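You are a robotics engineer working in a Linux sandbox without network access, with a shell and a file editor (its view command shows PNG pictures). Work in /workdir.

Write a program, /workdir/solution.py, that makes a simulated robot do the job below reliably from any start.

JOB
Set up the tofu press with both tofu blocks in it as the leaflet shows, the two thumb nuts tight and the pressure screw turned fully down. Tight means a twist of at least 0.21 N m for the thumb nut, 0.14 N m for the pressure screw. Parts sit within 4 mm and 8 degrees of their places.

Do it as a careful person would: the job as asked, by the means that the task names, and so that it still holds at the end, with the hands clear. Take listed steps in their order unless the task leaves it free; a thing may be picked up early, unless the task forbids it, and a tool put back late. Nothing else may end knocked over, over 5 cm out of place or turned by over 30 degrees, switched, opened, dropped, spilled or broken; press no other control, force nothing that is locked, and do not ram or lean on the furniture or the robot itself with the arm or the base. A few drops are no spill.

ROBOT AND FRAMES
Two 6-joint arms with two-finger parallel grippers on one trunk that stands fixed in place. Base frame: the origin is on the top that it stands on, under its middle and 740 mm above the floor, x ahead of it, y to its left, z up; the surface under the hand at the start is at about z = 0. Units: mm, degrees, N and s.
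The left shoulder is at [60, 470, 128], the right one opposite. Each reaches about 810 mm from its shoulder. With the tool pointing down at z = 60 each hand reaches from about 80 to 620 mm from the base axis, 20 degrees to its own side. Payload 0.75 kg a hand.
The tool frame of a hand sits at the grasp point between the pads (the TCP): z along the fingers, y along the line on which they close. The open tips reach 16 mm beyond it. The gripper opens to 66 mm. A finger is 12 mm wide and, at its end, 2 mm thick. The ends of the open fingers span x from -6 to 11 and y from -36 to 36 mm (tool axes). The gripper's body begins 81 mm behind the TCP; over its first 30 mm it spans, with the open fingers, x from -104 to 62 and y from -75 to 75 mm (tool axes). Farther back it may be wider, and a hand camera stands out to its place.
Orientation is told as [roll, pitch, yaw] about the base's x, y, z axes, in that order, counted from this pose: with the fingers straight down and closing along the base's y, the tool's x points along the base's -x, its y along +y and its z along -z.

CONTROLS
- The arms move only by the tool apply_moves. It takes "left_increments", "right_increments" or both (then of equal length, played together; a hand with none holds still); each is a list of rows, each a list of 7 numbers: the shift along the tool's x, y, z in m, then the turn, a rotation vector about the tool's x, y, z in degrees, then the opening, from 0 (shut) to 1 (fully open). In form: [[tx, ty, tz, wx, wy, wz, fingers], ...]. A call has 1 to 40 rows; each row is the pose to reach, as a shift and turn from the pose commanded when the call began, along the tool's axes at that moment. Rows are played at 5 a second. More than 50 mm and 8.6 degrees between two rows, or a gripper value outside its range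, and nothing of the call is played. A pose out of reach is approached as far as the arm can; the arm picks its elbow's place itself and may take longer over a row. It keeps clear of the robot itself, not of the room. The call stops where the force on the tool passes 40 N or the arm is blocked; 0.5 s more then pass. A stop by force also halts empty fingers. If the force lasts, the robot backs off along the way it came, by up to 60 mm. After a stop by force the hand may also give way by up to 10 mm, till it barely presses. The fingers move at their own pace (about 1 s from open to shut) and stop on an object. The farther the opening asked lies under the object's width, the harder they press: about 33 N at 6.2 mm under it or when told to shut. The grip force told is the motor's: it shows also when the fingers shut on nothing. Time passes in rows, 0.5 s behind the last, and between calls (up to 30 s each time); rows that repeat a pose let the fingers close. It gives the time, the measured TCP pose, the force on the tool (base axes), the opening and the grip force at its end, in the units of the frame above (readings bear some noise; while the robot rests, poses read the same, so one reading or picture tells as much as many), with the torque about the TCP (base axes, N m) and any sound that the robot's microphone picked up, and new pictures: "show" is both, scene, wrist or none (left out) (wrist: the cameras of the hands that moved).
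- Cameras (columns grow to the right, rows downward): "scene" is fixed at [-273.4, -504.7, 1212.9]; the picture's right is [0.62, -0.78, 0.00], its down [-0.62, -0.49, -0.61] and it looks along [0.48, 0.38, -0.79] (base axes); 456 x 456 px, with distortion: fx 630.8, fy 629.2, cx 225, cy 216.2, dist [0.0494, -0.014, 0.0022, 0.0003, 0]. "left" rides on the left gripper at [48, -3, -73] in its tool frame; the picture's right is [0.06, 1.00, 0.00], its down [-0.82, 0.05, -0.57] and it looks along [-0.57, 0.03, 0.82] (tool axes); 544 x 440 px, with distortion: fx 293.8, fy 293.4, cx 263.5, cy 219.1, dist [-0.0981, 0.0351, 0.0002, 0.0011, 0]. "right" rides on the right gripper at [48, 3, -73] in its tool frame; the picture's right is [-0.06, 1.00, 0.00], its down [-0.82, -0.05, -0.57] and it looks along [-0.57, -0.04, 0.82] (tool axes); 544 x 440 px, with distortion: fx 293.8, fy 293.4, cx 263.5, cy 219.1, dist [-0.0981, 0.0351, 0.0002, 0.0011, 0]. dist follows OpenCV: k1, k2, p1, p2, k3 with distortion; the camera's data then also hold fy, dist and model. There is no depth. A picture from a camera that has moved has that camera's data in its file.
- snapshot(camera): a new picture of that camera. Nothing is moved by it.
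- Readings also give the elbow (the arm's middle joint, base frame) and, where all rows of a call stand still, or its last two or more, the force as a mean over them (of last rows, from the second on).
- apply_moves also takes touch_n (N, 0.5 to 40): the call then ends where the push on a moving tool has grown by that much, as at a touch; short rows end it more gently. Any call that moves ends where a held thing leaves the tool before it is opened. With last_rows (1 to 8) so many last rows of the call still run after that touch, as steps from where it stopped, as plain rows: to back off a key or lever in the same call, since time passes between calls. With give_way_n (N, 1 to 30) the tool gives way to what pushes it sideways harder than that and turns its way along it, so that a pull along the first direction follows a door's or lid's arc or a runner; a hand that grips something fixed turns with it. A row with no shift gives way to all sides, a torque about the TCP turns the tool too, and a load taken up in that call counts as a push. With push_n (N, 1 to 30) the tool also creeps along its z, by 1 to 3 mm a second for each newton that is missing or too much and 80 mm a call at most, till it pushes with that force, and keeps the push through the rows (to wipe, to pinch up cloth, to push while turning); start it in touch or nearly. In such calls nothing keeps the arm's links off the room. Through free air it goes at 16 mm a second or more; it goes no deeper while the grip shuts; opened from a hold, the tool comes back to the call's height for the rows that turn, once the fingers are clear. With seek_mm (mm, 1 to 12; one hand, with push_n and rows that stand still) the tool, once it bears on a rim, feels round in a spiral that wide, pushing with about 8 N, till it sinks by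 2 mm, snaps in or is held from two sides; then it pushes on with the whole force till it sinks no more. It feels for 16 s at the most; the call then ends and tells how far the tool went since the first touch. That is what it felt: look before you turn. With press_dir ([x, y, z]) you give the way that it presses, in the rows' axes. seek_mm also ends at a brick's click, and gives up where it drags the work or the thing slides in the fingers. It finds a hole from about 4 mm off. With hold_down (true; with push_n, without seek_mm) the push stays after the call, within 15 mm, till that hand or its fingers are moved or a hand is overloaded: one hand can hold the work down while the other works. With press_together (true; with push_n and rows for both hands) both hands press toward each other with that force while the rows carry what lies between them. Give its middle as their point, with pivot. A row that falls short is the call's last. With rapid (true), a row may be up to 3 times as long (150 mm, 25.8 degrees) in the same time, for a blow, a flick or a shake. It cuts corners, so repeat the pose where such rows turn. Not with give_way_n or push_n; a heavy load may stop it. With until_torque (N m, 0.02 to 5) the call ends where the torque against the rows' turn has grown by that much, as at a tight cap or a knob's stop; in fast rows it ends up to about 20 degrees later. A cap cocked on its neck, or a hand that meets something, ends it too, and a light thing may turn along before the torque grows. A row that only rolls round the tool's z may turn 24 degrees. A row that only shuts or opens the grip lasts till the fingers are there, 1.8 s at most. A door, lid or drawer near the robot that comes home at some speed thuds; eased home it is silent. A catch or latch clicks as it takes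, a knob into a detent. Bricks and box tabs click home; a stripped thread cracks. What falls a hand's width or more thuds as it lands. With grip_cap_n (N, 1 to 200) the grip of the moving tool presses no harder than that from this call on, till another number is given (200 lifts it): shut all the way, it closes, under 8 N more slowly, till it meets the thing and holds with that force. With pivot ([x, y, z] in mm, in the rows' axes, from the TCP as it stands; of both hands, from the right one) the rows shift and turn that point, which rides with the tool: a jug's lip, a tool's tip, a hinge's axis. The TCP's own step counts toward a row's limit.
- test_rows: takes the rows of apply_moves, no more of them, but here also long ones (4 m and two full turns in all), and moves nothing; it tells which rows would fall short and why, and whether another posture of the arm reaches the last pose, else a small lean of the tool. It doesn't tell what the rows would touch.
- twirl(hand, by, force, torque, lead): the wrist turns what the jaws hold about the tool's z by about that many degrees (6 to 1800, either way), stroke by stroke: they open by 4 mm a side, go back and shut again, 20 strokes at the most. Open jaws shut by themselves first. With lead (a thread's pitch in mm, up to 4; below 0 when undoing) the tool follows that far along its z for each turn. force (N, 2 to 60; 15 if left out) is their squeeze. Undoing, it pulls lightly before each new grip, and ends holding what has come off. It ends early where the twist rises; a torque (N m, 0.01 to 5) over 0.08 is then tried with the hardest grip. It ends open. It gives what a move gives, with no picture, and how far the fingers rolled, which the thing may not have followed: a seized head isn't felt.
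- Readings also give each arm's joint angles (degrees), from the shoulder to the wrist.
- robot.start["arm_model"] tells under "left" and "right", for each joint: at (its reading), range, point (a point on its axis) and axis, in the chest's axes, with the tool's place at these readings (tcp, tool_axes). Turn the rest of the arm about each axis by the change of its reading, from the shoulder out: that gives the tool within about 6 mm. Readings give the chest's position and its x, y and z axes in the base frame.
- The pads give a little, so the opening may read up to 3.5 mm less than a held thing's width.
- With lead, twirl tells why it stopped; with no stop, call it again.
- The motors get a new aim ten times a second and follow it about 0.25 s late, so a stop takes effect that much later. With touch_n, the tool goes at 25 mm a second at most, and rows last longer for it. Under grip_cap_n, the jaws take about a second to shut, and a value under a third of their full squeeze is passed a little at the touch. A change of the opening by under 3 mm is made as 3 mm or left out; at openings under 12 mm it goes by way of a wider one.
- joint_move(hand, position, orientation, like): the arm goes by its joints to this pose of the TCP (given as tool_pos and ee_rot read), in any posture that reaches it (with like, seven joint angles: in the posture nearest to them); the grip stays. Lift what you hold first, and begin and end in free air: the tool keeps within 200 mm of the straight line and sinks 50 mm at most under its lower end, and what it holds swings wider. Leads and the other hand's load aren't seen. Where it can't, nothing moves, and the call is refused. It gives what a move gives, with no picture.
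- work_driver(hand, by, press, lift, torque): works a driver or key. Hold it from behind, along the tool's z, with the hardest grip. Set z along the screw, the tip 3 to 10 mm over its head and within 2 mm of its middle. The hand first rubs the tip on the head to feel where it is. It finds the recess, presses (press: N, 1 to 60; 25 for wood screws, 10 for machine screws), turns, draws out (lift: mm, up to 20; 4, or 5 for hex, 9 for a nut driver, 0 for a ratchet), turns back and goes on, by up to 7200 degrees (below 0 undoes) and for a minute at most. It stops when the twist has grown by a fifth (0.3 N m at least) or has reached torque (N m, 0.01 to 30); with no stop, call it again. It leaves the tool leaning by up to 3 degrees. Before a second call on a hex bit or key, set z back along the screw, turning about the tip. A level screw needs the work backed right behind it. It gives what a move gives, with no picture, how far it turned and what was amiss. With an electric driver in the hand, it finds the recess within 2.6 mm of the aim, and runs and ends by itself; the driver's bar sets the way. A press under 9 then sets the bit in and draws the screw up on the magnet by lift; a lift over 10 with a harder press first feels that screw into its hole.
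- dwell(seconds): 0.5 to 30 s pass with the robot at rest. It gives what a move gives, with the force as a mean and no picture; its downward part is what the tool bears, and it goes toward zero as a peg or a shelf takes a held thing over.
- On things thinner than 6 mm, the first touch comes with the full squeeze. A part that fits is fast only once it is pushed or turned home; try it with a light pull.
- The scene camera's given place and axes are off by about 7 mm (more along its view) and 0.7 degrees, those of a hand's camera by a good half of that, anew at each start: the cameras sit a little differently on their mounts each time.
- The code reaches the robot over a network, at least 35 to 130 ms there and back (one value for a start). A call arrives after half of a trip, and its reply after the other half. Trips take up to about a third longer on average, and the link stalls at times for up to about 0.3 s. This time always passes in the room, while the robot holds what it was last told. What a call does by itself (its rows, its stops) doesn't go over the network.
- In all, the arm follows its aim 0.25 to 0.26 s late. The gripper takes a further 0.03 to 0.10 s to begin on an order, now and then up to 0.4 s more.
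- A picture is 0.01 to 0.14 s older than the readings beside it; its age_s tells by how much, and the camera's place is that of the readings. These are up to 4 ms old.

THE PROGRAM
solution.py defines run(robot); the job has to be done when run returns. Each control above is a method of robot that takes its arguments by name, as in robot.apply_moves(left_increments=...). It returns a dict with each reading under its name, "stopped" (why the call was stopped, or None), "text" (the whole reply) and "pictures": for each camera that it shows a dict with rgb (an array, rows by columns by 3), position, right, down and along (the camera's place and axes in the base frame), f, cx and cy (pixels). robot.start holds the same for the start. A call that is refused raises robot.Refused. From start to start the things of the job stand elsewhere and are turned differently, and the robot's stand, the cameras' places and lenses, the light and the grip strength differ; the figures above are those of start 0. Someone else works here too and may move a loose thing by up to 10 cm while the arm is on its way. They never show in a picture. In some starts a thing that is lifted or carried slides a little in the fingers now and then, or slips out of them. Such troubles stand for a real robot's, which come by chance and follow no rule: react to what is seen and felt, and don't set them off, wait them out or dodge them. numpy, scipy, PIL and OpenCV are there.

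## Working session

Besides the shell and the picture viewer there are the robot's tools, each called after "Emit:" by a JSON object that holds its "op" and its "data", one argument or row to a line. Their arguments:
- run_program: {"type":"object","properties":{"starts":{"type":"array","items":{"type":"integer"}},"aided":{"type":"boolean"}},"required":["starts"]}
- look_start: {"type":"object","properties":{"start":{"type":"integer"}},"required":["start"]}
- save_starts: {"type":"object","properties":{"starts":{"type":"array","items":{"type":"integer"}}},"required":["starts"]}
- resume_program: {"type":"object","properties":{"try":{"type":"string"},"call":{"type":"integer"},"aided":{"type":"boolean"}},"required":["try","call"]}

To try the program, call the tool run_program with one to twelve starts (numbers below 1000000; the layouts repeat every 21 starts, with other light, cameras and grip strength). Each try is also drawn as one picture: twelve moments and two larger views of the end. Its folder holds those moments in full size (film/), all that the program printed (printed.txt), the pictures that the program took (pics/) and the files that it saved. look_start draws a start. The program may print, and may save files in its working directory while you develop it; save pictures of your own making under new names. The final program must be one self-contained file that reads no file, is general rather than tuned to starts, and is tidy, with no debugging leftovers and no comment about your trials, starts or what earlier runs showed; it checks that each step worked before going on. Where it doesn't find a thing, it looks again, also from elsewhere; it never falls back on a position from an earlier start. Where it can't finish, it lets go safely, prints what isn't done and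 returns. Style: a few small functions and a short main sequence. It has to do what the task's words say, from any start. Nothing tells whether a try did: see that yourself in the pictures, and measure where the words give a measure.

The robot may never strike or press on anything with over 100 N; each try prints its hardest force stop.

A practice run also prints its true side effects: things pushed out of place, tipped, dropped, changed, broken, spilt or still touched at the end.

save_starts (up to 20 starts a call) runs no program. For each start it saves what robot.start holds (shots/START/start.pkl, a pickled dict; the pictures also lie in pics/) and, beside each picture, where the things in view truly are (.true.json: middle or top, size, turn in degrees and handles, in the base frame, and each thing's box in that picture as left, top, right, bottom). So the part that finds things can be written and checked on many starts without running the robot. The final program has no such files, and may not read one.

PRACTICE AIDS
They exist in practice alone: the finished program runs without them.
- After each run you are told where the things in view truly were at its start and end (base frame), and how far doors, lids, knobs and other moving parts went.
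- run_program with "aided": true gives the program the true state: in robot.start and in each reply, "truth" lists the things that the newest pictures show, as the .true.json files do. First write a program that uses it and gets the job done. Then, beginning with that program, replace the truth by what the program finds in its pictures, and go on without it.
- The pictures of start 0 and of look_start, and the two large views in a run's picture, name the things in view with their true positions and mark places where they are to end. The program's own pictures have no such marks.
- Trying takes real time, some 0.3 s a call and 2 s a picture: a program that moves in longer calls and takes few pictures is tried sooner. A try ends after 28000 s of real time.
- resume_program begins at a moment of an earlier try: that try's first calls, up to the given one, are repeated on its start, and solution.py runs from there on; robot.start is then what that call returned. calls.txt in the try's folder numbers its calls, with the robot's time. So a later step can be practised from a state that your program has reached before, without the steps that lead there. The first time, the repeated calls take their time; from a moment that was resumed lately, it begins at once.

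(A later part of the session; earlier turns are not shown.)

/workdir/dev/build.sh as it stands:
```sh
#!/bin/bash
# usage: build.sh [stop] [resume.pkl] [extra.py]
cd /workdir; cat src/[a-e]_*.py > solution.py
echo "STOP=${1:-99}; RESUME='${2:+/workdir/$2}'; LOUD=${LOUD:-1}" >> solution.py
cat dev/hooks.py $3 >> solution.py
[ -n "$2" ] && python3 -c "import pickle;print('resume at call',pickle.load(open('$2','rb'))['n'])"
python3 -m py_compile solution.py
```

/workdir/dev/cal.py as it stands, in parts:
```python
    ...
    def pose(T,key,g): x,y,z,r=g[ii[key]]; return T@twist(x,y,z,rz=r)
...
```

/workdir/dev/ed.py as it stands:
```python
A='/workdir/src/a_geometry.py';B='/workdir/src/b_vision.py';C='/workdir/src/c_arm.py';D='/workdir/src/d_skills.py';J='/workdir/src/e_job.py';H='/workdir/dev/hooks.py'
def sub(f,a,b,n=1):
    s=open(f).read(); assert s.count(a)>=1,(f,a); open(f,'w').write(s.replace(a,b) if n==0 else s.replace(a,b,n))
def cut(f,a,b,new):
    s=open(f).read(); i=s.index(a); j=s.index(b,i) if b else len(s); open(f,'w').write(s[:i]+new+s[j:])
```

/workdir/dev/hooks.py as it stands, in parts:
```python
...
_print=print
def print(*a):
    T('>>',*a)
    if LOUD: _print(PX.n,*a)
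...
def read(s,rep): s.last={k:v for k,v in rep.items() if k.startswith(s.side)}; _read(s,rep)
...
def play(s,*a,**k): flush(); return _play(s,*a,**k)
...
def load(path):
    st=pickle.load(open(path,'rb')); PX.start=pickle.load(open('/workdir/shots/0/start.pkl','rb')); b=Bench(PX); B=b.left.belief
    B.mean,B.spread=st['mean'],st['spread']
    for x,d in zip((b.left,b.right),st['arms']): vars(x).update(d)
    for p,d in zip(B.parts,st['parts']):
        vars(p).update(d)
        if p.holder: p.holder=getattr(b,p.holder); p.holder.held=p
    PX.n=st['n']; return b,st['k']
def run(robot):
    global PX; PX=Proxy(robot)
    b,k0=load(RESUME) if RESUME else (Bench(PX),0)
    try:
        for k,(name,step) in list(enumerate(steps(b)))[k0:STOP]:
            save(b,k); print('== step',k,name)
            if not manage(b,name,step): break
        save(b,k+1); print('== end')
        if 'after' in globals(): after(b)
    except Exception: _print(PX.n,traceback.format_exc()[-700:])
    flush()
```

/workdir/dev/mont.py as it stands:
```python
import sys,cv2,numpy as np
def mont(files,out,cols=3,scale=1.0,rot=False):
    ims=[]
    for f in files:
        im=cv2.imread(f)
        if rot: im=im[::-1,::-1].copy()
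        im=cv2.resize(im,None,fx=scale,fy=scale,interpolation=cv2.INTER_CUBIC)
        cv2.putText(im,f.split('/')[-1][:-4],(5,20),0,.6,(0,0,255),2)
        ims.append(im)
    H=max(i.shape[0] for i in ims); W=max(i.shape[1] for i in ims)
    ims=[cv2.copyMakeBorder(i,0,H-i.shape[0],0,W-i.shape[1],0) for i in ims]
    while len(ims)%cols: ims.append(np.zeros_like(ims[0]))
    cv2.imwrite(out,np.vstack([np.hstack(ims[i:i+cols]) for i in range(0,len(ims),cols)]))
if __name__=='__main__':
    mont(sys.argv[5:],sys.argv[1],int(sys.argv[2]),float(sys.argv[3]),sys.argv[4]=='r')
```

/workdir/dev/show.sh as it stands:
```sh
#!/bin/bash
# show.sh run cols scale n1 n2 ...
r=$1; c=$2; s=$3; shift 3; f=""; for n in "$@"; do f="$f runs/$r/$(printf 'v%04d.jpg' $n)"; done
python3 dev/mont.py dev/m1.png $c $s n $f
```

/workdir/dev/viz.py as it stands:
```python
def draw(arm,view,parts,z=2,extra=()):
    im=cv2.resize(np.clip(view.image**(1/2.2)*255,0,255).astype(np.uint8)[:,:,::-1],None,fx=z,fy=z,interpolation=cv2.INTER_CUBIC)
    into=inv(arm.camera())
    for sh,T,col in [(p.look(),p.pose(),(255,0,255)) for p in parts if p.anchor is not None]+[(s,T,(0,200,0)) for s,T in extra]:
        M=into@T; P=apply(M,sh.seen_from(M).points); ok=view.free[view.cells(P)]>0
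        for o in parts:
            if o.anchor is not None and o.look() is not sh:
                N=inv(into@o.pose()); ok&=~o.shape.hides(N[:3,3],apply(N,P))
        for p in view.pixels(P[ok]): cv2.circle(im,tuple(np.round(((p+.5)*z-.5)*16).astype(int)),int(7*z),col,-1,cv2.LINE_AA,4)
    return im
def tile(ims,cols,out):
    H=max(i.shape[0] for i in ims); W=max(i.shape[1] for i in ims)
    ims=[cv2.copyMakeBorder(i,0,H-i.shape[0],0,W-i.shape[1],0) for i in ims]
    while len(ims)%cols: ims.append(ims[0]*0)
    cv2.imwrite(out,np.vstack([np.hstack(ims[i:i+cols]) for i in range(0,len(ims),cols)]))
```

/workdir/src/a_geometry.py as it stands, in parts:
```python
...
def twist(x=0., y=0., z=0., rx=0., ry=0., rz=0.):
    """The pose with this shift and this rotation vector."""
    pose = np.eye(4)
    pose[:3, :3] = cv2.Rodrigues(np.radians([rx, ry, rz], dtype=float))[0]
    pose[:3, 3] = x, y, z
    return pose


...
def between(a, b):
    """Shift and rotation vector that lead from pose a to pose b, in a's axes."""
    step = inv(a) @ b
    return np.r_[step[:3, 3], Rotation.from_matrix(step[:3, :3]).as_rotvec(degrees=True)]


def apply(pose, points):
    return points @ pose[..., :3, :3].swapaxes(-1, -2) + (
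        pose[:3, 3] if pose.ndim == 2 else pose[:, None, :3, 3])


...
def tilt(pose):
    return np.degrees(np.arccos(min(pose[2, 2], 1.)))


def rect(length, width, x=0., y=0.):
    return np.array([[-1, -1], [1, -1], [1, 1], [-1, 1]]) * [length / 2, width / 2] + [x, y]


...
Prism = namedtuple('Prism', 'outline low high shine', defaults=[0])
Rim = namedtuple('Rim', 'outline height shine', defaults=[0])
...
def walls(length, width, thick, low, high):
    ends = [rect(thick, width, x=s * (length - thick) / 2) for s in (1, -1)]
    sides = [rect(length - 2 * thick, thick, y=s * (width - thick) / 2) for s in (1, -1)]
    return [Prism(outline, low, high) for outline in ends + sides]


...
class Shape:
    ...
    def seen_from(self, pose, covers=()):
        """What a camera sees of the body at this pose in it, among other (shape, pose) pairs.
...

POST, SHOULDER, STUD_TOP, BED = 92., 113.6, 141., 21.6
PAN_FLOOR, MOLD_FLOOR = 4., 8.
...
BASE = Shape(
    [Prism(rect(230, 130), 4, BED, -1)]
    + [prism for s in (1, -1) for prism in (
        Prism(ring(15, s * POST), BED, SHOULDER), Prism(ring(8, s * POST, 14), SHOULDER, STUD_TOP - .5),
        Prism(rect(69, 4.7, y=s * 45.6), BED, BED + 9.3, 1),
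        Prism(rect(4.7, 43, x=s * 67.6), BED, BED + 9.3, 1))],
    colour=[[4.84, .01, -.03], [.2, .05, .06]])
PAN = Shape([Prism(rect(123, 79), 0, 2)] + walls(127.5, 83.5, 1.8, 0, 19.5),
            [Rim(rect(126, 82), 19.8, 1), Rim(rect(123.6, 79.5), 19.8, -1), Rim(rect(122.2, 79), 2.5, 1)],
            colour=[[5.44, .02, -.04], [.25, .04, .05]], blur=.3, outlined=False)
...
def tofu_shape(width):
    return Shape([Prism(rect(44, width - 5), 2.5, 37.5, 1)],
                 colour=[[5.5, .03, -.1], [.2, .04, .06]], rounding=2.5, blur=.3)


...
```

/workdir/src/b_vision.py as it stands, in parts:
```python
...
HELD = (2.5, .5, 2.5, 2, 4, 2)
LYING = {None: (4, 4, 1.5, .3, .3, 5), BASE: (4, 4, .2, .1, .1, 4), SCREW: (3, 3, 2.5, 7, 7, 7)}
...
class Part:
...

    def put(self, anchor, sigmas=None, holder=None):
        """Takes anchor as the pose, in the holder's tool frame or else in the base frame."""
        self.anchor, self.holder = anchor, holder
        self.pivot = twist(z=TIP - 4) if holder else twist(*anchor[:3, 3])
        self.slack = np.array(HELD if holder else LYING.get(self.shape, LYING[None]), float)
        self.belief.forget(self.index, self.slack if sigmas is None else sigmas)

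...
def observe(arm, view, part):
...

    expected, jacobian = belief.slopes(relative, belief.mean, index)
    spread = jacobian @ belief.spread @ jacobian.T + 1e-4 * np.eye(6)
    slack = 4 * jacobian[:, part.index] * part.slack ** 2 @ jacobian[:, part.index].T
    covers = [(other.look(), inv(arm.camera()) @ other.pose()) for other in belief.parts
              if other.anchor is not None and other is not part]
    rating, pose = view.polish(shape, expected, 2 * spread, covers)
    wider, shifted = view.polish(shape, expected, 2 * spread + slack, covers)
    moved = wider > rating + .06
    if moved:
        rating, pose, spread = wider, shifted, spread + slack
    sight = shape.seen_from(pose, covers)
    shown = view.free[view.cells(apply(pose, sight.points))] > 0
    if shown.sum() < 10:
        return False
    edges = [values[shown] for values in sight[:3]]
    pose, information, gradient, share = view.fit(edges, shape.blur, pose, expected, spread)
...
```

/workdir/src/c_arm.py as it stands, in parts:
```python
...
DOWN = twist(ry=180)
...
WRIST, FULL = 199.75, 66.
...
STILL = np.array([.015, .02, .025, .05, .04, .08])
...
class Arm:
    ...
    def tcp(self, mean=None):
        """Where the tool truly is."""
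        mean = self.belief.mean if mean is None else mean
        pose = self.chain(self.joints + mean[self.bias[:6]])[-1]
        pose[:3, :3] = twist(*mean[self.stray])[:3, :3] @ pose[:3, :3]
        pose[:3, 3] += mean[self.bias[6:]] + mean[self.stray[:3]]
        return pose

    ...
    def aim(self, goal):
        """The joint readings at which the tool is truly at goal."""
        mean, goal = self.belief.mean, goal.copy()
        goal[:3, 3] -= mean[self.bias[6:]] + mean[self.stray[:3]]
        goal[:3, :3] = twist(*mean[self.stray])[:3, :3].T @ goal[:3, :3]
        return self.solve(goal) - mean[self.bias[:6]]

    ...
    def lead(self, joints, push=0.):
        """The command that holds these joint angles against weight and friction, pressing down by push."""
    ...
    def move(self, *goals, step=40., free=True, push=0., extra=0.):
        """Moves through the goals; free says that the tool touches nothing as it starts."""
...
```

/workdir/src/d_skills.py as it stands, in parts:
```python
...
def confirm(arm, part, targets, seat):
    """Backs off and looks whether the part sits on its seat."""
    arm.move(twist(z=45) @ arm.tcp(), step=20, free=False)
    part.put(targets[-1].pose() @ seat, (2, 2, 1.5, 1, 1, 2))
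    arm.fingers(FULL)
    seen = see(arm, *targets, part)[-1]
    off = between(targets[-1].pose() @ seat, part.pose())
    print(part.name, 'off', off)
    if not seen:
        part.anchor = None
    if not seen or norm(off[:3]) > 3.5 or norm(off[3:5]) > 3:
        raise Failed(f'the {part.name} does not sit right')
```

View /workdir/dev/m1.png

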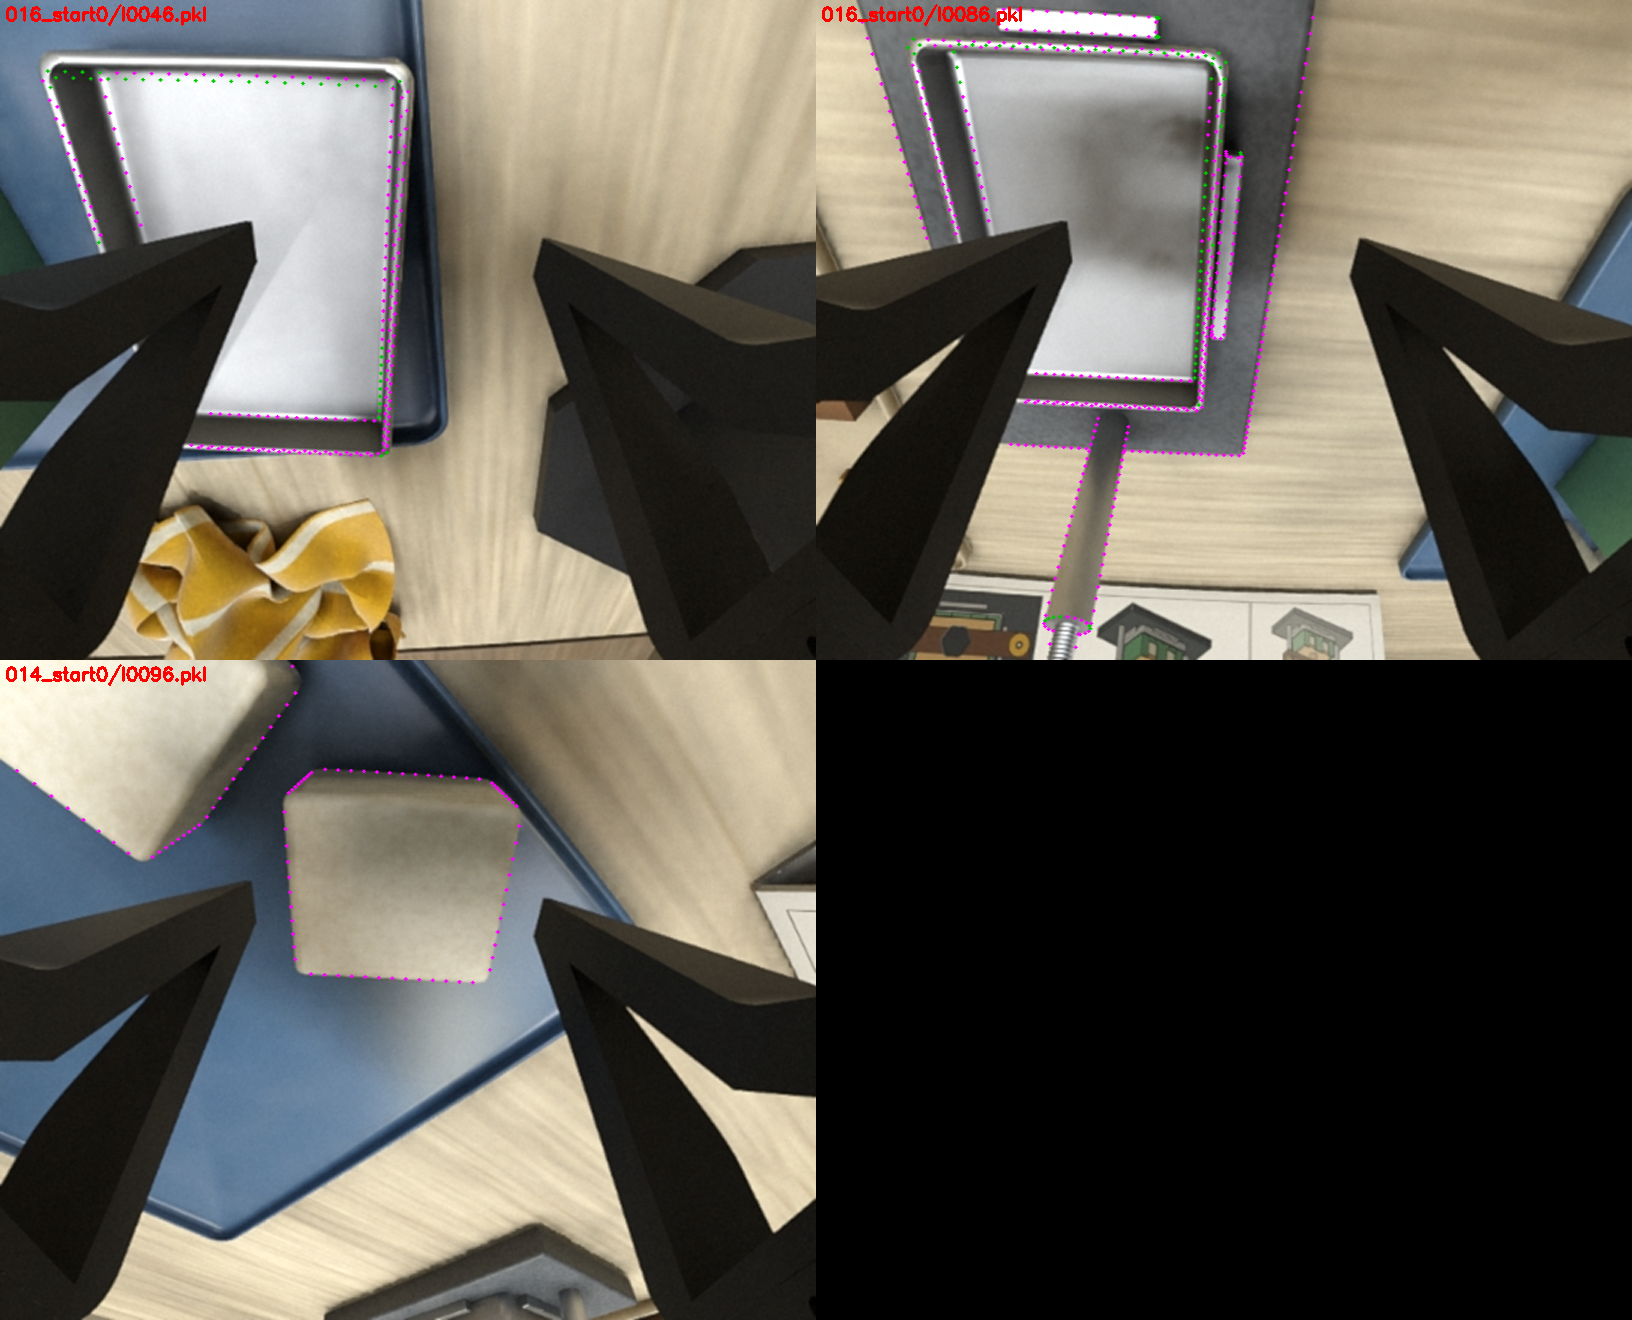

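```bash
cd /workdir; python3 - <<'E'
exec(open('dev/ed.py').read())
sub(A,"92., 113.6, 141., 21.6","92., 113., 141., 21.2")
sub(A,"Prism(rect(230, 130), 4, BED, -1)","Prism(rect(230, 130), 3, BED, -1)")
sub(A,"STUD_TOP - .5","STUD_TOP - 1.3")
sub(A,"BED + 9.3","BED + 9",0)
sub(A,"[Rim(rect(126, 82), 19.8, 1), Rim(rect(123.6, 79.5), 19.8, -1), Rim(rect(122.2, 79), 2.5, 1)]","[Rim(rect(125.7, 81.7), 19.6, 1), Rim(rect(123.2, 79.2), 19.6, -1), Rim(rect(120.5, 76), 3.6, 1)]")
sub(A,"walls(127.5, 83.5, 1.8, 0, 19.5)","walls(127.5, 83.5, 2, 0, 19.3)")
sub(A,"Prism(rect(44, width - 5), 2.5, 37.5, 1)","Prism(rect(43.7, width - 5.3), 2.5, 37.7, 1)")
sub(B,"def put(self, anchor, sigmas=None, holder=None):","def put(self, anchor, sigmas=None, holder=None, slack=None):")
sub(B,"np.array(HELD if holder else LYING.get(self.shape, LYING[None]), float)","np.array(slack or (HELD if holder else LYING.get(self.shape, LYING[None])), float)")
sub(B,"moved = wider > rating + .06","moved = wider > rating + .05 + 2 / (len(shape.seen_from(pose, covers).points) + 1)")
sub(D,"part.put(targets[-1].pose() @ seat, (2, 2, 1.5, 1, 1, 2))","part.put(targets[-1].pose() @ seat, (1.5, 1.5, .5, .3, .3, 1.5), slack=(3, 3, 3, 3, 3, 3))")
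E
LOUD=0 dev/build.sh 8
```

```text
(no output)
```

Emit:
{"op": "run_program", "data": {
  "starts": [0,1],
  "aided": true
}}

```text
start 0: the program ran to its end; ended at 330 s after 237 calls; force stops 1, the hardest at 45 N; side effects: none; picture: runs/017_start0/film.png
truly, at the start (base frame, mm): tofu press base middle [290.0, 47.0, 71.0], turned -14.0 degrees; drip pan middle [257.0, 359.0, 14.0], turned 81.0 degrees; tofu mold middle [366.0, 327.0, 35.0], turned -90.0 degrees; tofu block middle [461.0, 372.0, 24.0], turned -90.0 degrees; tofu block middle [471.0, 295.0, 24.0], turned -139.0 degrees; pressing plate middle [263.0, -250.0, 19.0], turned -90.0 degrees; cross bar middle [333.0, -250.0, 12.0], turned -90.0 degrees; nylon washer middle [431.0, -180.0, 15.0], turned -90.0 degrees; nylon washer middle [431.0, -240.0, 15.0], turned -90.0 degrees; thumb nut middle [497.0, -170.0, 12.0], turned 57.0 degrees; thumb nut middle [385.0, -218.0, 12.0], turned 11.0 degrees; pressure screw middle [513.0, -337.0, 24.0], turned 29.0 degrees; blue prep tray middle [358.0, 317.0, 6.0], turned -90.0 degrees; beige prep tray middle [366.0, -250.0, 15.0], turned -90.0 degrees; tofu press leaflet middle [641.0, -15.0, 133.0], turned -91.0 degrees; napkin middle [322.0, 564.0, 17.0], its own corners [[263.0, 627.0, 1.0], [244.0, 487.0, 1.0], [401.0, 498.0, 1.0], [384.0, 644.0, 1.0]], 25% lying open
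truly, at the end (base frame, mm): tofu press base middle [243.0, -7.0, 71.0], turned -1.0 degrees; drip pan middle [242.0, -6.0, 32.0], turned -1.0 degrees; tofu mold middle [240.0, -6.0, 57.0], turned 0.0 degrees; tofu block middle [262.0, -4.0, 54.0], turned 0.0 degrees; tofu block middle [213.0, -8.0, 54.0], turned 0.0 degrees; pressing plate middle [263.0, -250.0, 19.0], turned -90.0 degrees; cross bar middle [333.0, -250.0, 12.0], turned -90.0 degrees; nylon washer middle [431.0, -180.0, 15.0], turned -90.0 degrees; nylon washer middle [431.0, -240.0, 15.0], turned -90.0 degrees; thumb nut middle [497.0, -170.0, 12.0], turned 57.0 degrees; thumb nut middle [385.0, -218.0, 12.0], turned 11.0 degrees; pressure screw middle [513.0, -337.0, 24.0], turned 29.0 degrees; beige prep tray middle [366.0, -250.0, 15.0], turned -90.0 degrees; blue prep tray middle [358.0, 317.0, 6.0], turned -90.0 degrees; tofu press leaflet middle [641.0, -15.0, 133.0], turned -91.0 degrees

start 1: the program ran to its end; ended at 501 s after 351 calls; force stops 0; side effects: none; picture: runs/017_start1/film.png
truly, at the start (base frame, mm): tofu press base middle [340.0, 75.0, 71.0], turned -12.0 degrees; drip pan middle [263.0, 399.0, 14.0], turned -94.0 degrees; tofu mold middle [366.0, 416.0, 35.0], turned -94.0 degrees; tofu block middle [355.0, 303.0, 24.0], turned 139.0 degrees; tofu block middle [458.0, 341.0, 24.0], turned -94.0 degrees; pressing plate middle [250.0, -147.0, 19.0], turned -78.0 degrees; cross bar middle [326.0, -201.0, 12.0], turned -89.0 degrees; nylon washer middle [423.0, -129.0, 15.0], turned -89.0 degrees; nylon washer middle [424.0, -189.0, 15.0], turned -89.0 degrees; thumb nut middle [377.0, -181.0, 12.0], turned 116.0 degrees; thumb nut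 middle [275.0, -237.0, 12.0], turned 100.0 degrees; pressure screw middle [386.0, -313.0, 24.0], turned -99.0 degrees; beige prep tray middle [359.0, -200.0, 15.0], turned -89.0 degrees; blue prep tray middle [358.0, 383.0, 6.0], turned -94.0 degrees; tofu press leaflet middle [643.0, 184.0, 133.0], turned -88.0 degrees
truly, at the end (base frame, mm): tofu press base middle [232.0, -6.0, 71.0], turned 0.0 degrees; drip pan middle [233.0, -6.0, 32.0], turned 1.0 degrees; tofu mold middle [236.0, -8.0, 57.0], turned 0.0 degrees; tofu block middle [262.0, -8.0, 54.0], turned 180.0 degrees; tofu block middle [209.0, -8.0, 54.0], turned 0.0 degrees; pressing plate middle [237.0, -7.0, 89.0], turned 0.0 degrees; cross bar middle [233.0, -6.0, 120.0], turned -179.0 degrees; nylon washer middle [423.0, -129.0, 15.0], turned -89.0 degrees; nylon washer middle [424.0, -189.0, 15.0], turned -89.0 degrees; thumb nut middle [377.0, -181.0, 12.0], turned 116.0 degrees; thumb nut middle [275.0, -237.0, 12.0], turned 100.0 degrees; pressure screw middle [388.0, -313.0, 24.0], turned -9.0 degrees; blue prep tray middle [358.0, 383.0, 6.0], turned -94.0 degrees; beige prep tray middle [359.0, -200.0, 15.0], turned -89.0 degrees; napkin middle [322.0, 614.0, 17.0], its own corners [[263.0, 677.0, 1.0], [244.0, 537.0, 1.0], [401.0, 548.0, 1.0], [384.0, 694.0, 1.0]], 25% lying open
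```

```bash
cd /workdir; for s in 0 1; do echo "--- $s"; grep -E '>>|stopped|Stopped|short' runs/017_start$s/trace.txt | grep -v drag | cut -c1-170; done
```

```text
--- 0
0 >> == step 0 base
7 >> posts [197.5  64.9 376.2  21.2]
23 >> posts [141.2 -10.1 323.6  13.9]
39 >> posts [147.2 -10.3 331.2 -11.3]
39 >> == step 1 drip pan
42 test left hand would fall short: row 4 (row 4: the arm would meet the robot's body; short by 5.
60 >> entered -5.3 [-0.3 -0.3]
61 >> lowered 1.4 [-0.2 -0.8]
66 >> drip pan off [-0.1 -0.8  0.9  0.  -0.2  0.1]
66 >> == step 2 mold
98 >> entered -4.0 [ 1.9 -0.6]
102 >> lowered 3.4 [-0. -2.]
107 >> mold off [0.2 3.3 0.8 0.1 0.2 0.1]
107 >> == step 3 first tofu block
131 >> entered -6.8 [-0.3  0.5]
133 >> lowered 1.9 [-0.2 -0.9]
138 >> tofu block off [-0.1  2.6 -0.1 -0.  -0.   0.1]
138 >> == step 4 second tofu block
165 >> entered -3.6 [ 0.3 -1.9]
168 >> lowered 0.6 [-0.1 -1. ]
173 >> tofu block off [-5.4  0.2 -2.3 -1.7  8.2  2.2]
173 >> second tofu block: the tofu block does not sit right
195 >> second tofu block: the fingers shut to 63 mm on the tofu block
220 >> second tofu block: the fingers shut to 61 mm on the tofu block
234 apply l [254.7  -8.6 105.2] F [ 0.9 -0.7  3.2] M 0.03 op 65.5 0.0  stopped in row 2 (left hand): the force on the tool passed its limit at 45 N (the readings are from
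234 >> second tofu block: the left arm was stopped: stopped in row 2 (left hand): the force on the tool passed its limit at 45 N (the readings are from after the stop); t
237 >> == end
--- 1
0 >> == step 0 base
17 >> posts [256.2  91.5 436.2  53.1]
36 >> posts [135.9 -10.5 315.   31.8]
53 >> posts [146.7 -10.7 330.6  -7.6]
53 >> == step 1 drip pan
86 >> entered 1.2 [ 1.1 -1.8]
99 >> entered -3.8 [0.  0.6]
100 >> lowered 2.0 [-0.1  0.3]
105 >> drip pan off [-0.8 -0.4  0.5 -0.1  0.2  0.5]
105 >> == step 2 mold
132 >> entered 0.4 [ 0.9 -1.3]
145 >> entered -4.9 [-0.1 -0.1]
147 >> lowered 2.5 [-0.  -1.3]
152 >> mold off [-0.5  1.7  1.1  0.3 -0.2  0.1]
152 >> == step 3 first tofu block
185 >> entered -3.1 [-0.9  0.2]
187 >> lowered 2.6 [-0.2  0.3]
192 >> tofu block off [-0.9 -0.3 -0.   0.  -0.   0.1]
192 >> == step 4 second tofu block
224 >> entered -2.5 [ 1.3 -2.1]
227 >> lowered 2.1 [ 0.8 -1.7]
232 >> tofu block off [ 0.  -0.3 -0.5  0.2 -0.3 -0.2]
232 >> == step 5 hands
239 >> == step 6 pressing plate
267 >> entered -0.7 [0.8 1.5]
280 >> entered -7.2 [0.5 0.1]
282 >> lowered 1.0 [0.8 0.5]
287 >> pressing plate off [-0.9 -1.  -0.2 -0.1 -0.   0. ]
287 >> == step 7 cross bar
308 >> entered -1.3 [0.3 1. ]
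318 >> entered -1.0 [0.5 1.9]
331 >> entered -0.5 [0.6 0.4]
343 >> entered -3.0 [0.4 0.8]
346 >> lowered 1.3 [0.8 0.2]
351 >> cross bar off [ 1.   0.2  0.4 -0.   0.1  0.2]
351 >> == end
```

```bash
cd /workdir; grep -E "obs mold|== step" runs/017_start1/trace.txt | sed -n '/step 3/,$p' | cut -c1-130; sed -n '/^138 >> == step 4/,/^173 >> sec/p' runs/017_start0/trace.txt | grep -v "test every" | cut -c1-130; dev/show.sh 017_start0 3 0.7 149 154 173
```

```text
152 >> == step 3 first tofu block
172    obs mold True 0.00 0.70 0.70 0.40 0.87 117.00 shift [ 0.2  0.1  0.1  0.  -0.2  0. ] at [238.2 -10.5  26.8]
174    obs mold True 0.00 0.67 0.69 0.35 0.90 168.00 shift [ 0.   0.   0.1 -0.  -0.  -0. ] at [238.1 -10.4  26.9]
192    obs mold True 0.00 0.79 0.80 0.76 0.88 379.00 shift [ 0. -0.  0. -0. -0. -0.] at [238.1 -10.4  26.9]
192 >> == step 4 second tofu block
211    obs mold False 0.00 0.48 0.48 0.33 0.65 113.00 shift [ 0.  0.  0. -0.  0. -0.] at [237.9 -10.5  26.9]
213    obs mold False 0.00 0.46 0.44 0.33 0.75 82.00 shift [ 0. -0. -0. -0.  0.  0.] at [237.9 -10.5  26.9]
232    obs mold True 1.00 0.61 0.61 0.33 0.85 202.00 shift [-3.5  0.5  0.4 -0.2  0.4 -0.4] at [241.4 -11.   27.3]
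232 >> == step 5 hands
239 >> == step 6 pressing plate
257    obs mold True 0.00 0.65 0.70 0.17 0.84 197.00 shift [ 0.   0.2  0.   0.3 -0.   0. ] at [239.5 -10.9  27.3]
259    obs mold True 0.00 0.74 0.73 0.43 0.92 192.00 shift [-0.1 -0.  -0.   0.   0.1  0. ] at [239.5 -10.9  27.3]
269    obs mold True 0.00 0.69 0.60 0.29 0.92 193.00 shift [-0.  0. -0.  0.  0.  0.] at [239.6 -10.9  27.3]
287    obs mold True 0.00 0.67 0.67 0.33 0.65 286.00 shift [ 0.  -0.1 -0.1 -0.  -0.  -0. ] at [239.6 -10.8  27.2]
287 >> == step 7 cross bar
138 >> == step 4 second tofu block
140 apply l [460.  369.8 109.4] F [-1.3  0.2  1.3] M 0.07 op 65.8 0.0 
141    obs tofu block True 0.00 0.87 0.88 0.75 1.00 66.00 shift [-0. -0. -0. -0. -0. -0.] at [458.8 371.5   3.8]
142 apply l [462.4 369.3  74.5] F [0.8 0.6 1. ] M 0.07 op 65.8 0.0 
143    obs tofu block True 0.00 0.84 0.83 0.64 1.00 66.00 shift [-0.   0.   0.1 -0.   0.   0. ] at [458.7 371.4   3.9]
144 apply l [460.7 369.1  67.7] F [ 0.6 -0.6  2.6] M 0.05 op 65.8 0.1 
145 apply l [460.1 368.3  47.8] F [0.  0.8 2.4] M -0.01 op 65.8 0.0 
146 apply l [460.1 367.8  46.5] F [ 2.3 -0.1  1.9] M -0.03 op 48.7 2.9 {'grip_cap_n': 4.5}
147 apply l [460.  367.9  46.4] F [1.6 0.3 3.3] M 0.01 op 46.1 11.5 
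148 apply l [459.7 367.5  85.5] F [ 0.4  0.  -4.6] M -0.01 op 46.1 5.1 
149    obs tofu block True 0.00 0.76 0.76 0.47 0.98 52.00 shift [ 0.3 -0.2  0.4  0.1  0.1 -0. ] at [457.9 372.   43.6]
151 apply l [267.2 -14.4 161.9] F [-4.  10.6 -4.2] M -0.08 op 46.1 4.2 
152    obs base True 0.00 0.62 0.59 0.44 0.92 111.00 shift [-0.  0. -0.  0.  0. -0.] at [240.   -7.9  -0.9]
152    obs mold True 0.00 0.53 0.53 0.33 0.76 92.00 shift [ 0.  -0.   0.  -0.1 -0.   0. ] at [239.8 -11.2  25.6]
152    obs tofu block True 0.00 0.63 0.68 0.58 0.69 52.00 shift [ 0.2  0.1 -0.   0.  -0.3 -0.1] at [264.8 -10.6 119.9]
153 apply l [267.8 -15.8 137.3] F [ 0.  -1.3  0.4] M -0.04 op 46.1 4.6 
154    obs base True 0.00 0.55 0.59 0.27 0.87 121.00 shift [-0. -0. -0. -0.  0.  0.] at [240.   -7.9  -0.9]
154    obs mold True 0.00 0.52 0.50 0.33 0.72 83.00 shift [ 0. -0. -0. -0.  0.  0.] at [239.8 -11.2  25.6]
154    obs tofu block True 0.00 0.61 0.63 0.48 0.68 52.00 shift [ 0.1  0.  -0.   0.1 -0.2 -0.1] at [264.9 -12.1  95.3]
155 apply l [267.3 -14.5 132.2] F [-2.7  4.3 -1.6] M 0.02 op 46.1 4.8 
156 apply l [269.3 -15.6 130.6] F [  5.4 -10.    0.4] M -0.08 op 46.1 4.5 
157 apply l [267.6 -14.2 130.6] F [ 1.2 -1.3 -2.9] M 0.0 op 46.1 5.1 
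158 apply l [268.7 -15.6 131. ] F [ 4.2 -7.5 -0.2] M -0.04 op 46.1 4.5 
159 apply l [267.2 -14.3 131.1] F [-0.9  3.2 -4.2] M -0.08 op 46.1 4.8 
160 apply l [268.5 -15.3 131.4] F [ 0.9 -3.4 -2.2] M 0.07 op 46.1 4.8 
161 apply l [268.8 -15.3 131.6] F [ 2.2 -2.4 -1.3] M -0.07 op 46.1 4.3 
162 apply l [268.5 -16.1 131.3] F [  5.6 -10.4   0.4] M 0.09 op 46.1 4.4 
163 apply l [267.7 -14.3 131.2] F [ 0.4 -1.8 -2.2] M 0.04 op 46.1 4.5 
164 apply l [267.6 -14.3 131.7] F [-1.7  3.5 -4.3] M 0.04 op 46.1 4.8 
165 apply l [268.5 -17.  125.9] F [-0.2 -1.   1.4] M 0.01 op 46.1 4.8 
165 >> entered -3.6 [ 0.3 -1.9]
166 apply l [268.1 -16.2  89.4] F [ 0.4 -1.3  0.9] M 0.08 op 46.1 4.9 
167 apply l [267.9 -14.9  87.9] F [ 0.1 -0.8  0.9] M -0.03 op 46.1 4.5 
168 apply l [268.1 -15.8  84.1] F [ 1.2 -0.1  1.5] M -0.06 op 46.1 4.7 
168 >> lowered 0.6 [-0.1 -1. ]
169 apply l [268.2 -15.4  82.9] F [ 1.2 -2.2  1.5] M -0.04 op 58.0 0.0 
170 apply l [268.1 -15.4  82.7] F [-0.8  1.5  1. ] M -0.06 op 58.0 0.0 
171 apply l [268.6 -16.4 125.8] F [-0.3 -0.2 -2.7] M -0.05 op 58.0 0.0 
172 apply l [269.5 -16.6 127.3] F [ 3.5 -5.6 -0.2] M -0.03 op 66.1 0.0 
173    obs base True 0.00 0.64 0.61 0.33 0.93 187.00 shift [-0. -0.  0. -0. -0.  0.] at [240.   -7.9  -0.9]
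173    obs mold True 0.00 0.62 0.61 0.33 0.81 210.00 shift [-0.  0.  0.  0.  0. -0.] at [239.8 -11.2  25.6]
173    obs tofu block True 1.00 0.81 0.81 0.53 0.87 53.00 shift [-5.4  0.3 -2.3 -1.7  8.2  2.2] at [271.1 -11.5  31.3]
173 >> tofu block off [-5.4  0.2 -2.3 -1.7  8.2  2.2]
173 >> second tofu block: the tofu block does not sit right
```

```bash
cd /workdir; cat > dev/tr.py <<'E'
import pickle,sys,glob
run=sys.argv[1]
for n in sys.argv[2:]:
    o=pickle.load(open('/workdir/runs/%s/l%04d.pkl'%(run,int(n)),'rb'))
    print(n,'; '.join('%s %s y%d t%d'%(t['name'][-9:],[int(c) for c in t['centre']],t['yaw'],t['tilt']) for t in o['truth'] if 'yaw' in t and not any(w in t['name'] for w in('tray','leaflet'))))
E
python3 dev/tr.py 017_start0 107 138 154 173; python3 dev/tr.py 017_start1 152 192 211 213 232; python3 dev/mont.py dev/m1.png 3 0.75 n runs/017_start0/v0154.jpg runs/017_start0/v0173.jpg runs/017_start1/v0213.jpg
```

```text
107 ress base [243, -7, 71] y-1 t0; drip pan [242, -8, 32] y-1 t0; tofu mold [242, -10, 57] y0 t0; ofu block [461, 372, 24] y-90 t0; ofu block [471, 295, 24] y-139 t0; ing plate [263, -250, 19] y-90 t0; cross bar [333, -250, 12] y-90 t0; on washer [431, -180, 15] y-90 t0; on washer [431, -240, 15] y-90 t0; thumb nut [497, -170, 12] y57 t0; thumb nut [385, -218, 12] y11 t0; ure screw [513, -337, 24] y29 t90
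138 ress base [243, -7, 71] y-1 t0; drip pan [242, -8, 32] y-1 t0; tofu mold [242, -10, 57] y0 t0; ofu block [461, 372, 24] y-90 t0; ofu block [217, -13, 54] y0 t0; ing plate [263, -250, 19] y-90 t0; cross bar [333, -250, 12] y-90 t0; on washer [431, -180, 15] y-90 t0; on washer [431, -240, 15] y-90 t0; thumb nut [497, -170, 12] y57 t0; thumb nut [385, -218, 12] y11 t0; ure screw [513, -337, 24] y29 t90
154 ress base [243, -7, 71] y-1 t0; drip pan [242, -8, 32] y-1 t0; tofu mold [242, -10, 57] y0 t0; ofu block [268, -11, 112] y0 t0; ofu block [217, -13, 54] y0 t0; ing plate [263, -250, 19] y-90 t0; cross bar [333, -250, 12] y-90 t0; on washer [431, -180, 15] y-90 t0; on washer [431, -240, 15] y-90 t0; thumb nut [497, -170, 12] y57 t0; thumb nut [385, -218, 12] y11 t0; ure screw [513, -337, 24] y29 t90
173 ress base [243, -7, 71] y-1 t0; drip pan [242, -8, 32] y0 t0; tofu mold [243, -10, 57] y0 t0; ofu block [269, -12, 54] y0 t0; ofu block [217, -13, 54] y0 t0; ing plate [263, -250, 19] y-90 t0; cross bar [333, -250, 12] y-90 t0; on washer [431, -180, 15] y-90 t0; on washer [431, -240, 15] y-90 t0; thumb nut [497, -170, 12] y57 t0; thumb nut [385, -218, 12] y11 t0; ure screw [513, -337, 24] y29 t90
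152 ress base [232, -6, 71] y1 t0; drip pan [233, -7, 32] y1 t0; tofu mold [233, -8, 57] y1 t0; ofu block [355, 303, 24] y139 t0; ofu block [458, 341, 24] y-94 t0; ing plate [250, -147, 19] y-78 t0; cross bar [326, -201, 12] y-89 t0; on washer [423, -129, 15] y-89 t0; on washer [424, -189, 15] y-89 t0; thumb nut [377, -181, 12] y116 t0; thumb nut [275, -237, 12] y100 t0; ure screw [386, -313, 24] y-99 t90
192 ress base [232, -6, 71] y1 t0; drip pan [233, -7, 32] y1 t0; tofu mold [233, -8, 57] y1 t0; ofu block [355, 303, 24] y139 t0; ofu block [208, -8, 54] y1 t0; ing plate [250, -147, 19] y-78 t0; cross bar [326, -201, 12] y-89 t0; on washer [423, -129, 15] y-89 t0; on washer [424, -189, 15] y-89 t0; thumb nut [377, -181, 12] y116 t0; thumb nut [275, -237, 12] y100 t0; ure screw [386, -313, 24] y-99 t90
211 ress base [232, -6, 71] y1 t0; drip pan [233, -7, 32] y1 t0; tofu mold [233, -8, 57] y1 t0; ofu block [261, -9, 137] y-179 t0; ofu block [208, -8, 54] y1 t0; ing plate [250, -147, 19] y-78 t0; cross bar [326, -201, 12] y-89 t0; on washer [423, -129, 15] y-89 t0; on washer [424, -189, 15] y-89 t0; thumb nut [377, -181, 12] y116 t0; thumb nut [275, -237, 12] y100 t0; ure screw [386, -313, 24] y-99 t90
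213 ress base [232, -6, 71] y1 t0; drip pan [233, -7, 32] y1 t0; tofu mold [233, -8, 57] y1 t0; ofu block [259, -9, 112] y-179 t0; ofu block [208, -8, 54] y1 t0; ing plate [250, -147, 19] y-78 t0; cross bar [326, -201, 12] y-89 t0; on washer [423, -129, 15] y-89 t0; on washer [424, -189, 15] y-89 t0; thumb nut [377, -181, 12] y116 t0; thumb nut [275, -237, 12] y100 t0; ure screw [386, -313, 24] y-99 t90
232 ress base [232, -6, 71] y0 t0; drip pan [233, -7, 32] y1 t0; tofu mold [236, -9, 57] y0 t0; ofu block [262, -8, 54] y-180 t0; ofu block [209, -9, 54] y0 t0; ing plate [250, -147, 19] y-78 t0; cross bar [326, -201, 12] y-89 t0; on washer [423, -129, 15] y-89 t0; on washer [424, -189, 15] y-89 t0; thumb nut [377, -181, 12] y116 t0; thumb nut [275, -237, 12] y100 t0; ure screw [386, -313, 24] y-99 t90
```

View /workdir/dev/m1.png

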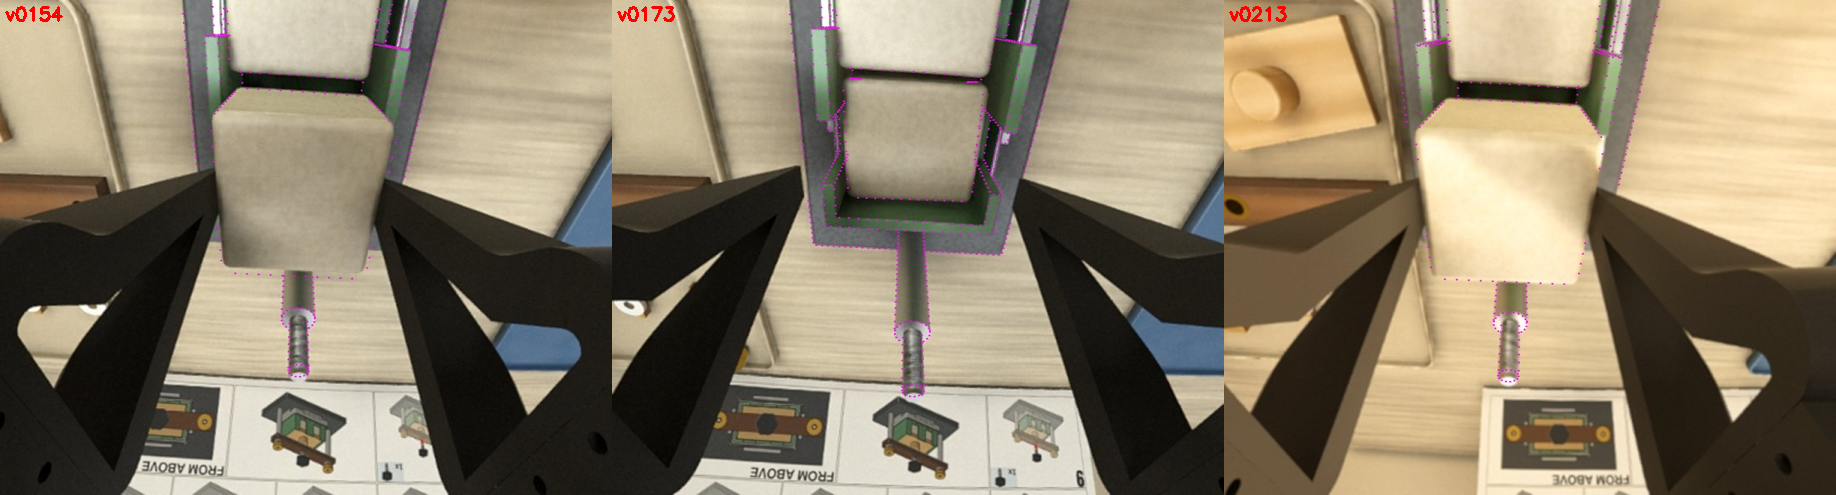

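```bash
cd /workdir; cat > dev/held.py <<'E'
import pickle,sys,glob
for f in sorted(glob.glob('/workdir/src/[a-d]_*.py')): exec(open(f).read())
np.set_printoptions(precision=1,suppress=True,linewidth=200)
for run in sys.argv[2:]:
  for f in sorted(glob.glob('/workdir/runs/%s/l*.pkl'%run)):
    o=pickle.load(open(f,'rb'))
    for n,T,h in o['parts']:
        if h and sys.argv[1] in n:
            c=[t for t in o['truth'] if sys.argv[1] in t['name'] and 'size' in t]
            if not c: continue
            t=min(c,key=lambda t:norm(np.array(t['centre'])-T[:3,3]))
            mid=apply(T,np.array([0,0,t['size'][2]/2]))
            print(run,o['n'],'open',o['opening'],'true-in-tool',apply(inv(o['tcp']),np.array(t['centre'])),'true-est',t['centre']-mid,'tilt',t['tilt'],'est',round(tilt(T),1),'tool',round(180-tilt(o['tcp']),1))
E
python3 dev/held.py tofu\ b 017_start0 017_start1 016_start0; python3 dev/held.py mold 017_start0 017_start1; python3 dev/held.py pan 017_start0 017_start1;  python3 dev/held.py plate 017_start1; python3 dev/held.py bar 017_start1
```

```text
017_start0 118 open 46.1 true-in-tool [ 3.2  0.8 23.9] true-est [ 1.7  0.6 -0.5] tilt 1 est 0.5 tool 0.8
017_start0 121 open 45.8 true-in-tool [-0.9  1.2 30.5] true-est [ 2.5  0.9 -7. ] tilt 1 est 0.8 tool 1.3
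017_start0 123 open 45.8 true-in-tool [-0.7  1.4 30.1] true-est [ 2.4  1.4 -0.1] tilt 1 est 0.8 tool 1.1
017_start0 149 open 46.1 true-in-tool [ 1.9  2.2 23.2] true-est [ 2.  -0.1 -0.6] tilt 0 est 0.4 tool 0.4
017_start0 152 open 46.1 true-in-tool [-1.   0.6 26.4] true-est [ 3.1  0.5 -3.9] tilt 0 est 0.5 tool 0.4
017_start0 154 open 46.1 true-in-tool [-0.8  1.  25.8] true-est [ 3.   0.9 -3.3] tilt 0 est 0.7 tool 0.5
017_start1 169 open 47.8 true-in-tool [ 0.2 -3.  27.3] true-est [-3.2  0.1 -1.2] tilt 1 est 0.0 tool 0.5
017_start1 172 open 47.8 true-in-tool [ 4.6  2.7 26.9] true-est [-4.3  2.5 -1. ] tilt 0 est 0.5 tool 0.5
017_start1 174 open 47.8 true-in-tool [ 5.6  2.2 27.2] true-est [-5.3  2.  -1.4] tilt 0 est 0.5 tool 0.6
017_start1 208 open 48.1 true-in-tool [ 3.5 -0.3 25.1] true-est [-1.9  1.1 -0.1] tilt 0 est 0.7 tool 0.6
017_start1 211 open 48.1 true-in-tool [ 5.8  2.4 27.2] true-est [-4.4  2.3 -2.2] tilt 0 est 0.2 tool 0.1
017_start1 213 open 48.1 true-in-tool [ 5.9  2.3 27.1] true-est [-4.5  2.2 -2.2] tilt 0 est 0.3 tool 0.2
016_start0 167 open 48.7 true-in-tool [ 6.1  1.  23.8] true-est [4.1 2.1 0.5] tilt 1 est 2.1 tool 1.0
016_start0 188 open 48.7 true-in-tool [-0.8  4.3 26. ] true-est [ 3.8  1.9 -0.8] tilt 0 est 2.4 tool 0.5
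016_start0 191 open 48.7 true-in-tool [-5.5  1.7 32.9] true-est [ 5.8  2.4 -1.9] tilt 4 est 3.9 tool 2.7
016_start0 193 open 48.7 true-in-tool [-5.6  1.  33.6] true-est [ 6.   1.9 -2.4] tilt 2 est 0.4 tool 1.1
017_start0 82 open 4.1 true-in-tool [ 0.3 34.6 34.5] true-est [ 1.8  1.3 -0.2] tilt 0 est 0.8 tool 0.6
017_start0 85 open 4.1 true-in-tool [-4.2 35.  34.8] true-est [ 3.2  2.2 -0.5] tilt 1 est 0.1 tool 0.9
017_start0 87 open 4.1 true-in-tool [-4.1 34.5 34.6] true-est [ 3.1  1.7 -0.2] tilt 0 est 0.2 tool 1.0
017_start1 116 open 4.2 true-in-tool [ 0.4 31.3 34.3] true-est [-1.6  0.9 -1.1] tilt 0 est 0.7 tool 0.3
017_start1 119 open 4.2 true-in-tool [ 4.8 35.3 35.6] true-est [-5.2  2.3 -2.3] tilt 1 est 0.5 tool 0.6
017_start1 121 open 4.2 true-in-tool [ 4.7 34.8 34.9] true-est [-5.1  1.9 -1.5] tilt 1 est 0.5 tool 0.2
017_start1 134 open 4.2 true-in-tool [ 5.  35.3 35.3] true-est [-5.3  2.5 -1.5] tilt 1 est 1.4 tool 0.5
017_start0 53 open 2.3 true-in-tool [-27.5 -41.8  15.9] true-est [1.7 2.4 1.6] tilt 1 est 2.2 tool 0.5
017_start0 56 open 2.3 true-in-tool [-27.3 -36.8  17. ] true-est [2.6 3.6 0.4] tilt 1 est 0.7 tool 2.0
017_start0 58 open 2.3 true-in-tool [-27.5 -37.2  16.2] true-est [2.7 3.1 1.2] tilt 1 est 0.4 tool 1.7
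017_start1 70 open 2.2 true-in-tool [-25.3  38.9  17.1] true-est [-1.2  0.4 -0.7] tilt 0 est 0.6 tool 0.4
017_start1 73 open 2.2 true-in-tool [-19.3  43.2  18.2] true-est [-6.5  2.7 -1.6] tilt 1 est 0.9 tool 0.8
017_start1 75 open 2.2 true-in-tool [-20.1  43.   17.9] true-est [-5.7  2.6 -1.2] tilt 0 est 0.2 tool 0.3
017_start1 88 open 2.2 true-in-tool [-20.2  42.9  17.8] true-est [-5.7  2.3 -1. ] tilt 0 est 0.6 tool 0.7
017_start1 254 open 24.2 true-in-tool [ 2.7  2.4 19.9] true-est [-0.7  2.4 -1.6] tilt 0 est 0.1 tool 0.4
017_start1 257 open 24.2 true-in-tool [ 1.2  2.3 19.3] true-est [-2.4  1.3 -0.9] tilt 1 est 0.8 tool 0.4
017_start1 259 open 24.2 true-in-tool [ 1.2  2.7 19.4] true-est [-2.8  1.3 -1. ] tilt 0 est 0.6 tool 0.2
017_start1 269 open 24.2 true-in-tool [ 0.6  2.5 19. ] true-est [-2.6  1.9 -0.6] tilt 0 est 0.7 tool 0.1
017_start1 299 open 31.5 true-in-tool [-4.5  1.2 17.8] true-est [-1.3  3.8 -2.5] tilt 0 est 0.4 tool 0.5
017_start1 302 open 31.5 true-in-tool [ 2.1  2.3 16.9] true-est [-2.8  2.4 -1.7] tilt 1 est 0.5 tool 0.8
017_start1 304 open 31.5 true-in-tool [ 1.9  2.1 17.8] true-est [-2.6  2.2 -2.5] tilt 0 est 0.4 tool 1.0
017_start1 310 open 31.5 true-in-tool [ 1.9  2.7 18.1] true-est [-2.6  2.8 -2.8] tilt 0 est 0.1 tool 0.6
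017_start1 320 open 31.5 true-in-tool [ 2.6  2.2 17.5] true-est [-3.3  2.3 -2.3] tilt 0 est 0.4 tool 0.9
017_start1 333 open 31.5 true-in-tool [ 2.3  3.  17.3] true-est [-3.  3. -2.] tilt 0 est 0.5 tool 1.0
```

```bash
cd /workdir; cat > dev/e4.py <<'E'
def trim(arm,goal,dz,gain=1.):
    x,y,z,*lean,roll=between(arm.tcp(),goal)*gain
    p=arm.tcp()@twist(0,0,-WRIST,*np.degrees([-y,x])/WRIST,roll)@twist(z=WRIST)
    return twist(z=-dz)@p
def step(arm,pose,big):
    arm.command=arm.lead(arm.joints); q=arm.aim(pose); d=q-arm.joints
    arm.ways=np.where(abs(d)>STILL,np.sign(d),arm.ways)
    arm.play([arm.lead(q)]*big)
def after(b):
    arm=b.right; rng=np.random.default_rng(0); np.set_printoptions(precision=2)
    for name,dz,n,gain,rows in (('5x5',5,5,1,1),('4x6',4,6,.8,2),('3x8',3,8,.7,1)):
        E=[]
        for k in range(9):
            goal=twist(*[(148,-10),(240,-10),(332,-10)][k%3]+rng.normal(size=2)*3,160,rz=rng.choice([0,60,-10,90]))@DOWN
            arm.move(twist(*rng.normal(size=2)*25,60)@goal); arm.move(twist(z=dz*n+2)@goal); e=[]
            for i in range(n):
                step(arm,trim(arm,goal,dz,gain),rows); r=between(arm.tcp(),goal); e.append([np.hypot(*r[:2]),abs(r[5]),r[2],norm(r[3:5])])
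            E.append(e)
        E=np.array(E); _print(name,'lat mean',E[...,0].mean(0),'max',E[...,0].max(0),'roll',E[...,1].mean(0),'z',E[:,-1,2].mean().round(1),E[:,-1,2].std().round(1),'lean',E[:,-1,3].max().round(2))
E
sed -i 's/        save(b,k+1); print/        save(b,STOP); print/' dev/hooks.py; LOUD=0 dev/build.sh 0 "" dev/e4.py
```

```text
(no output)
```

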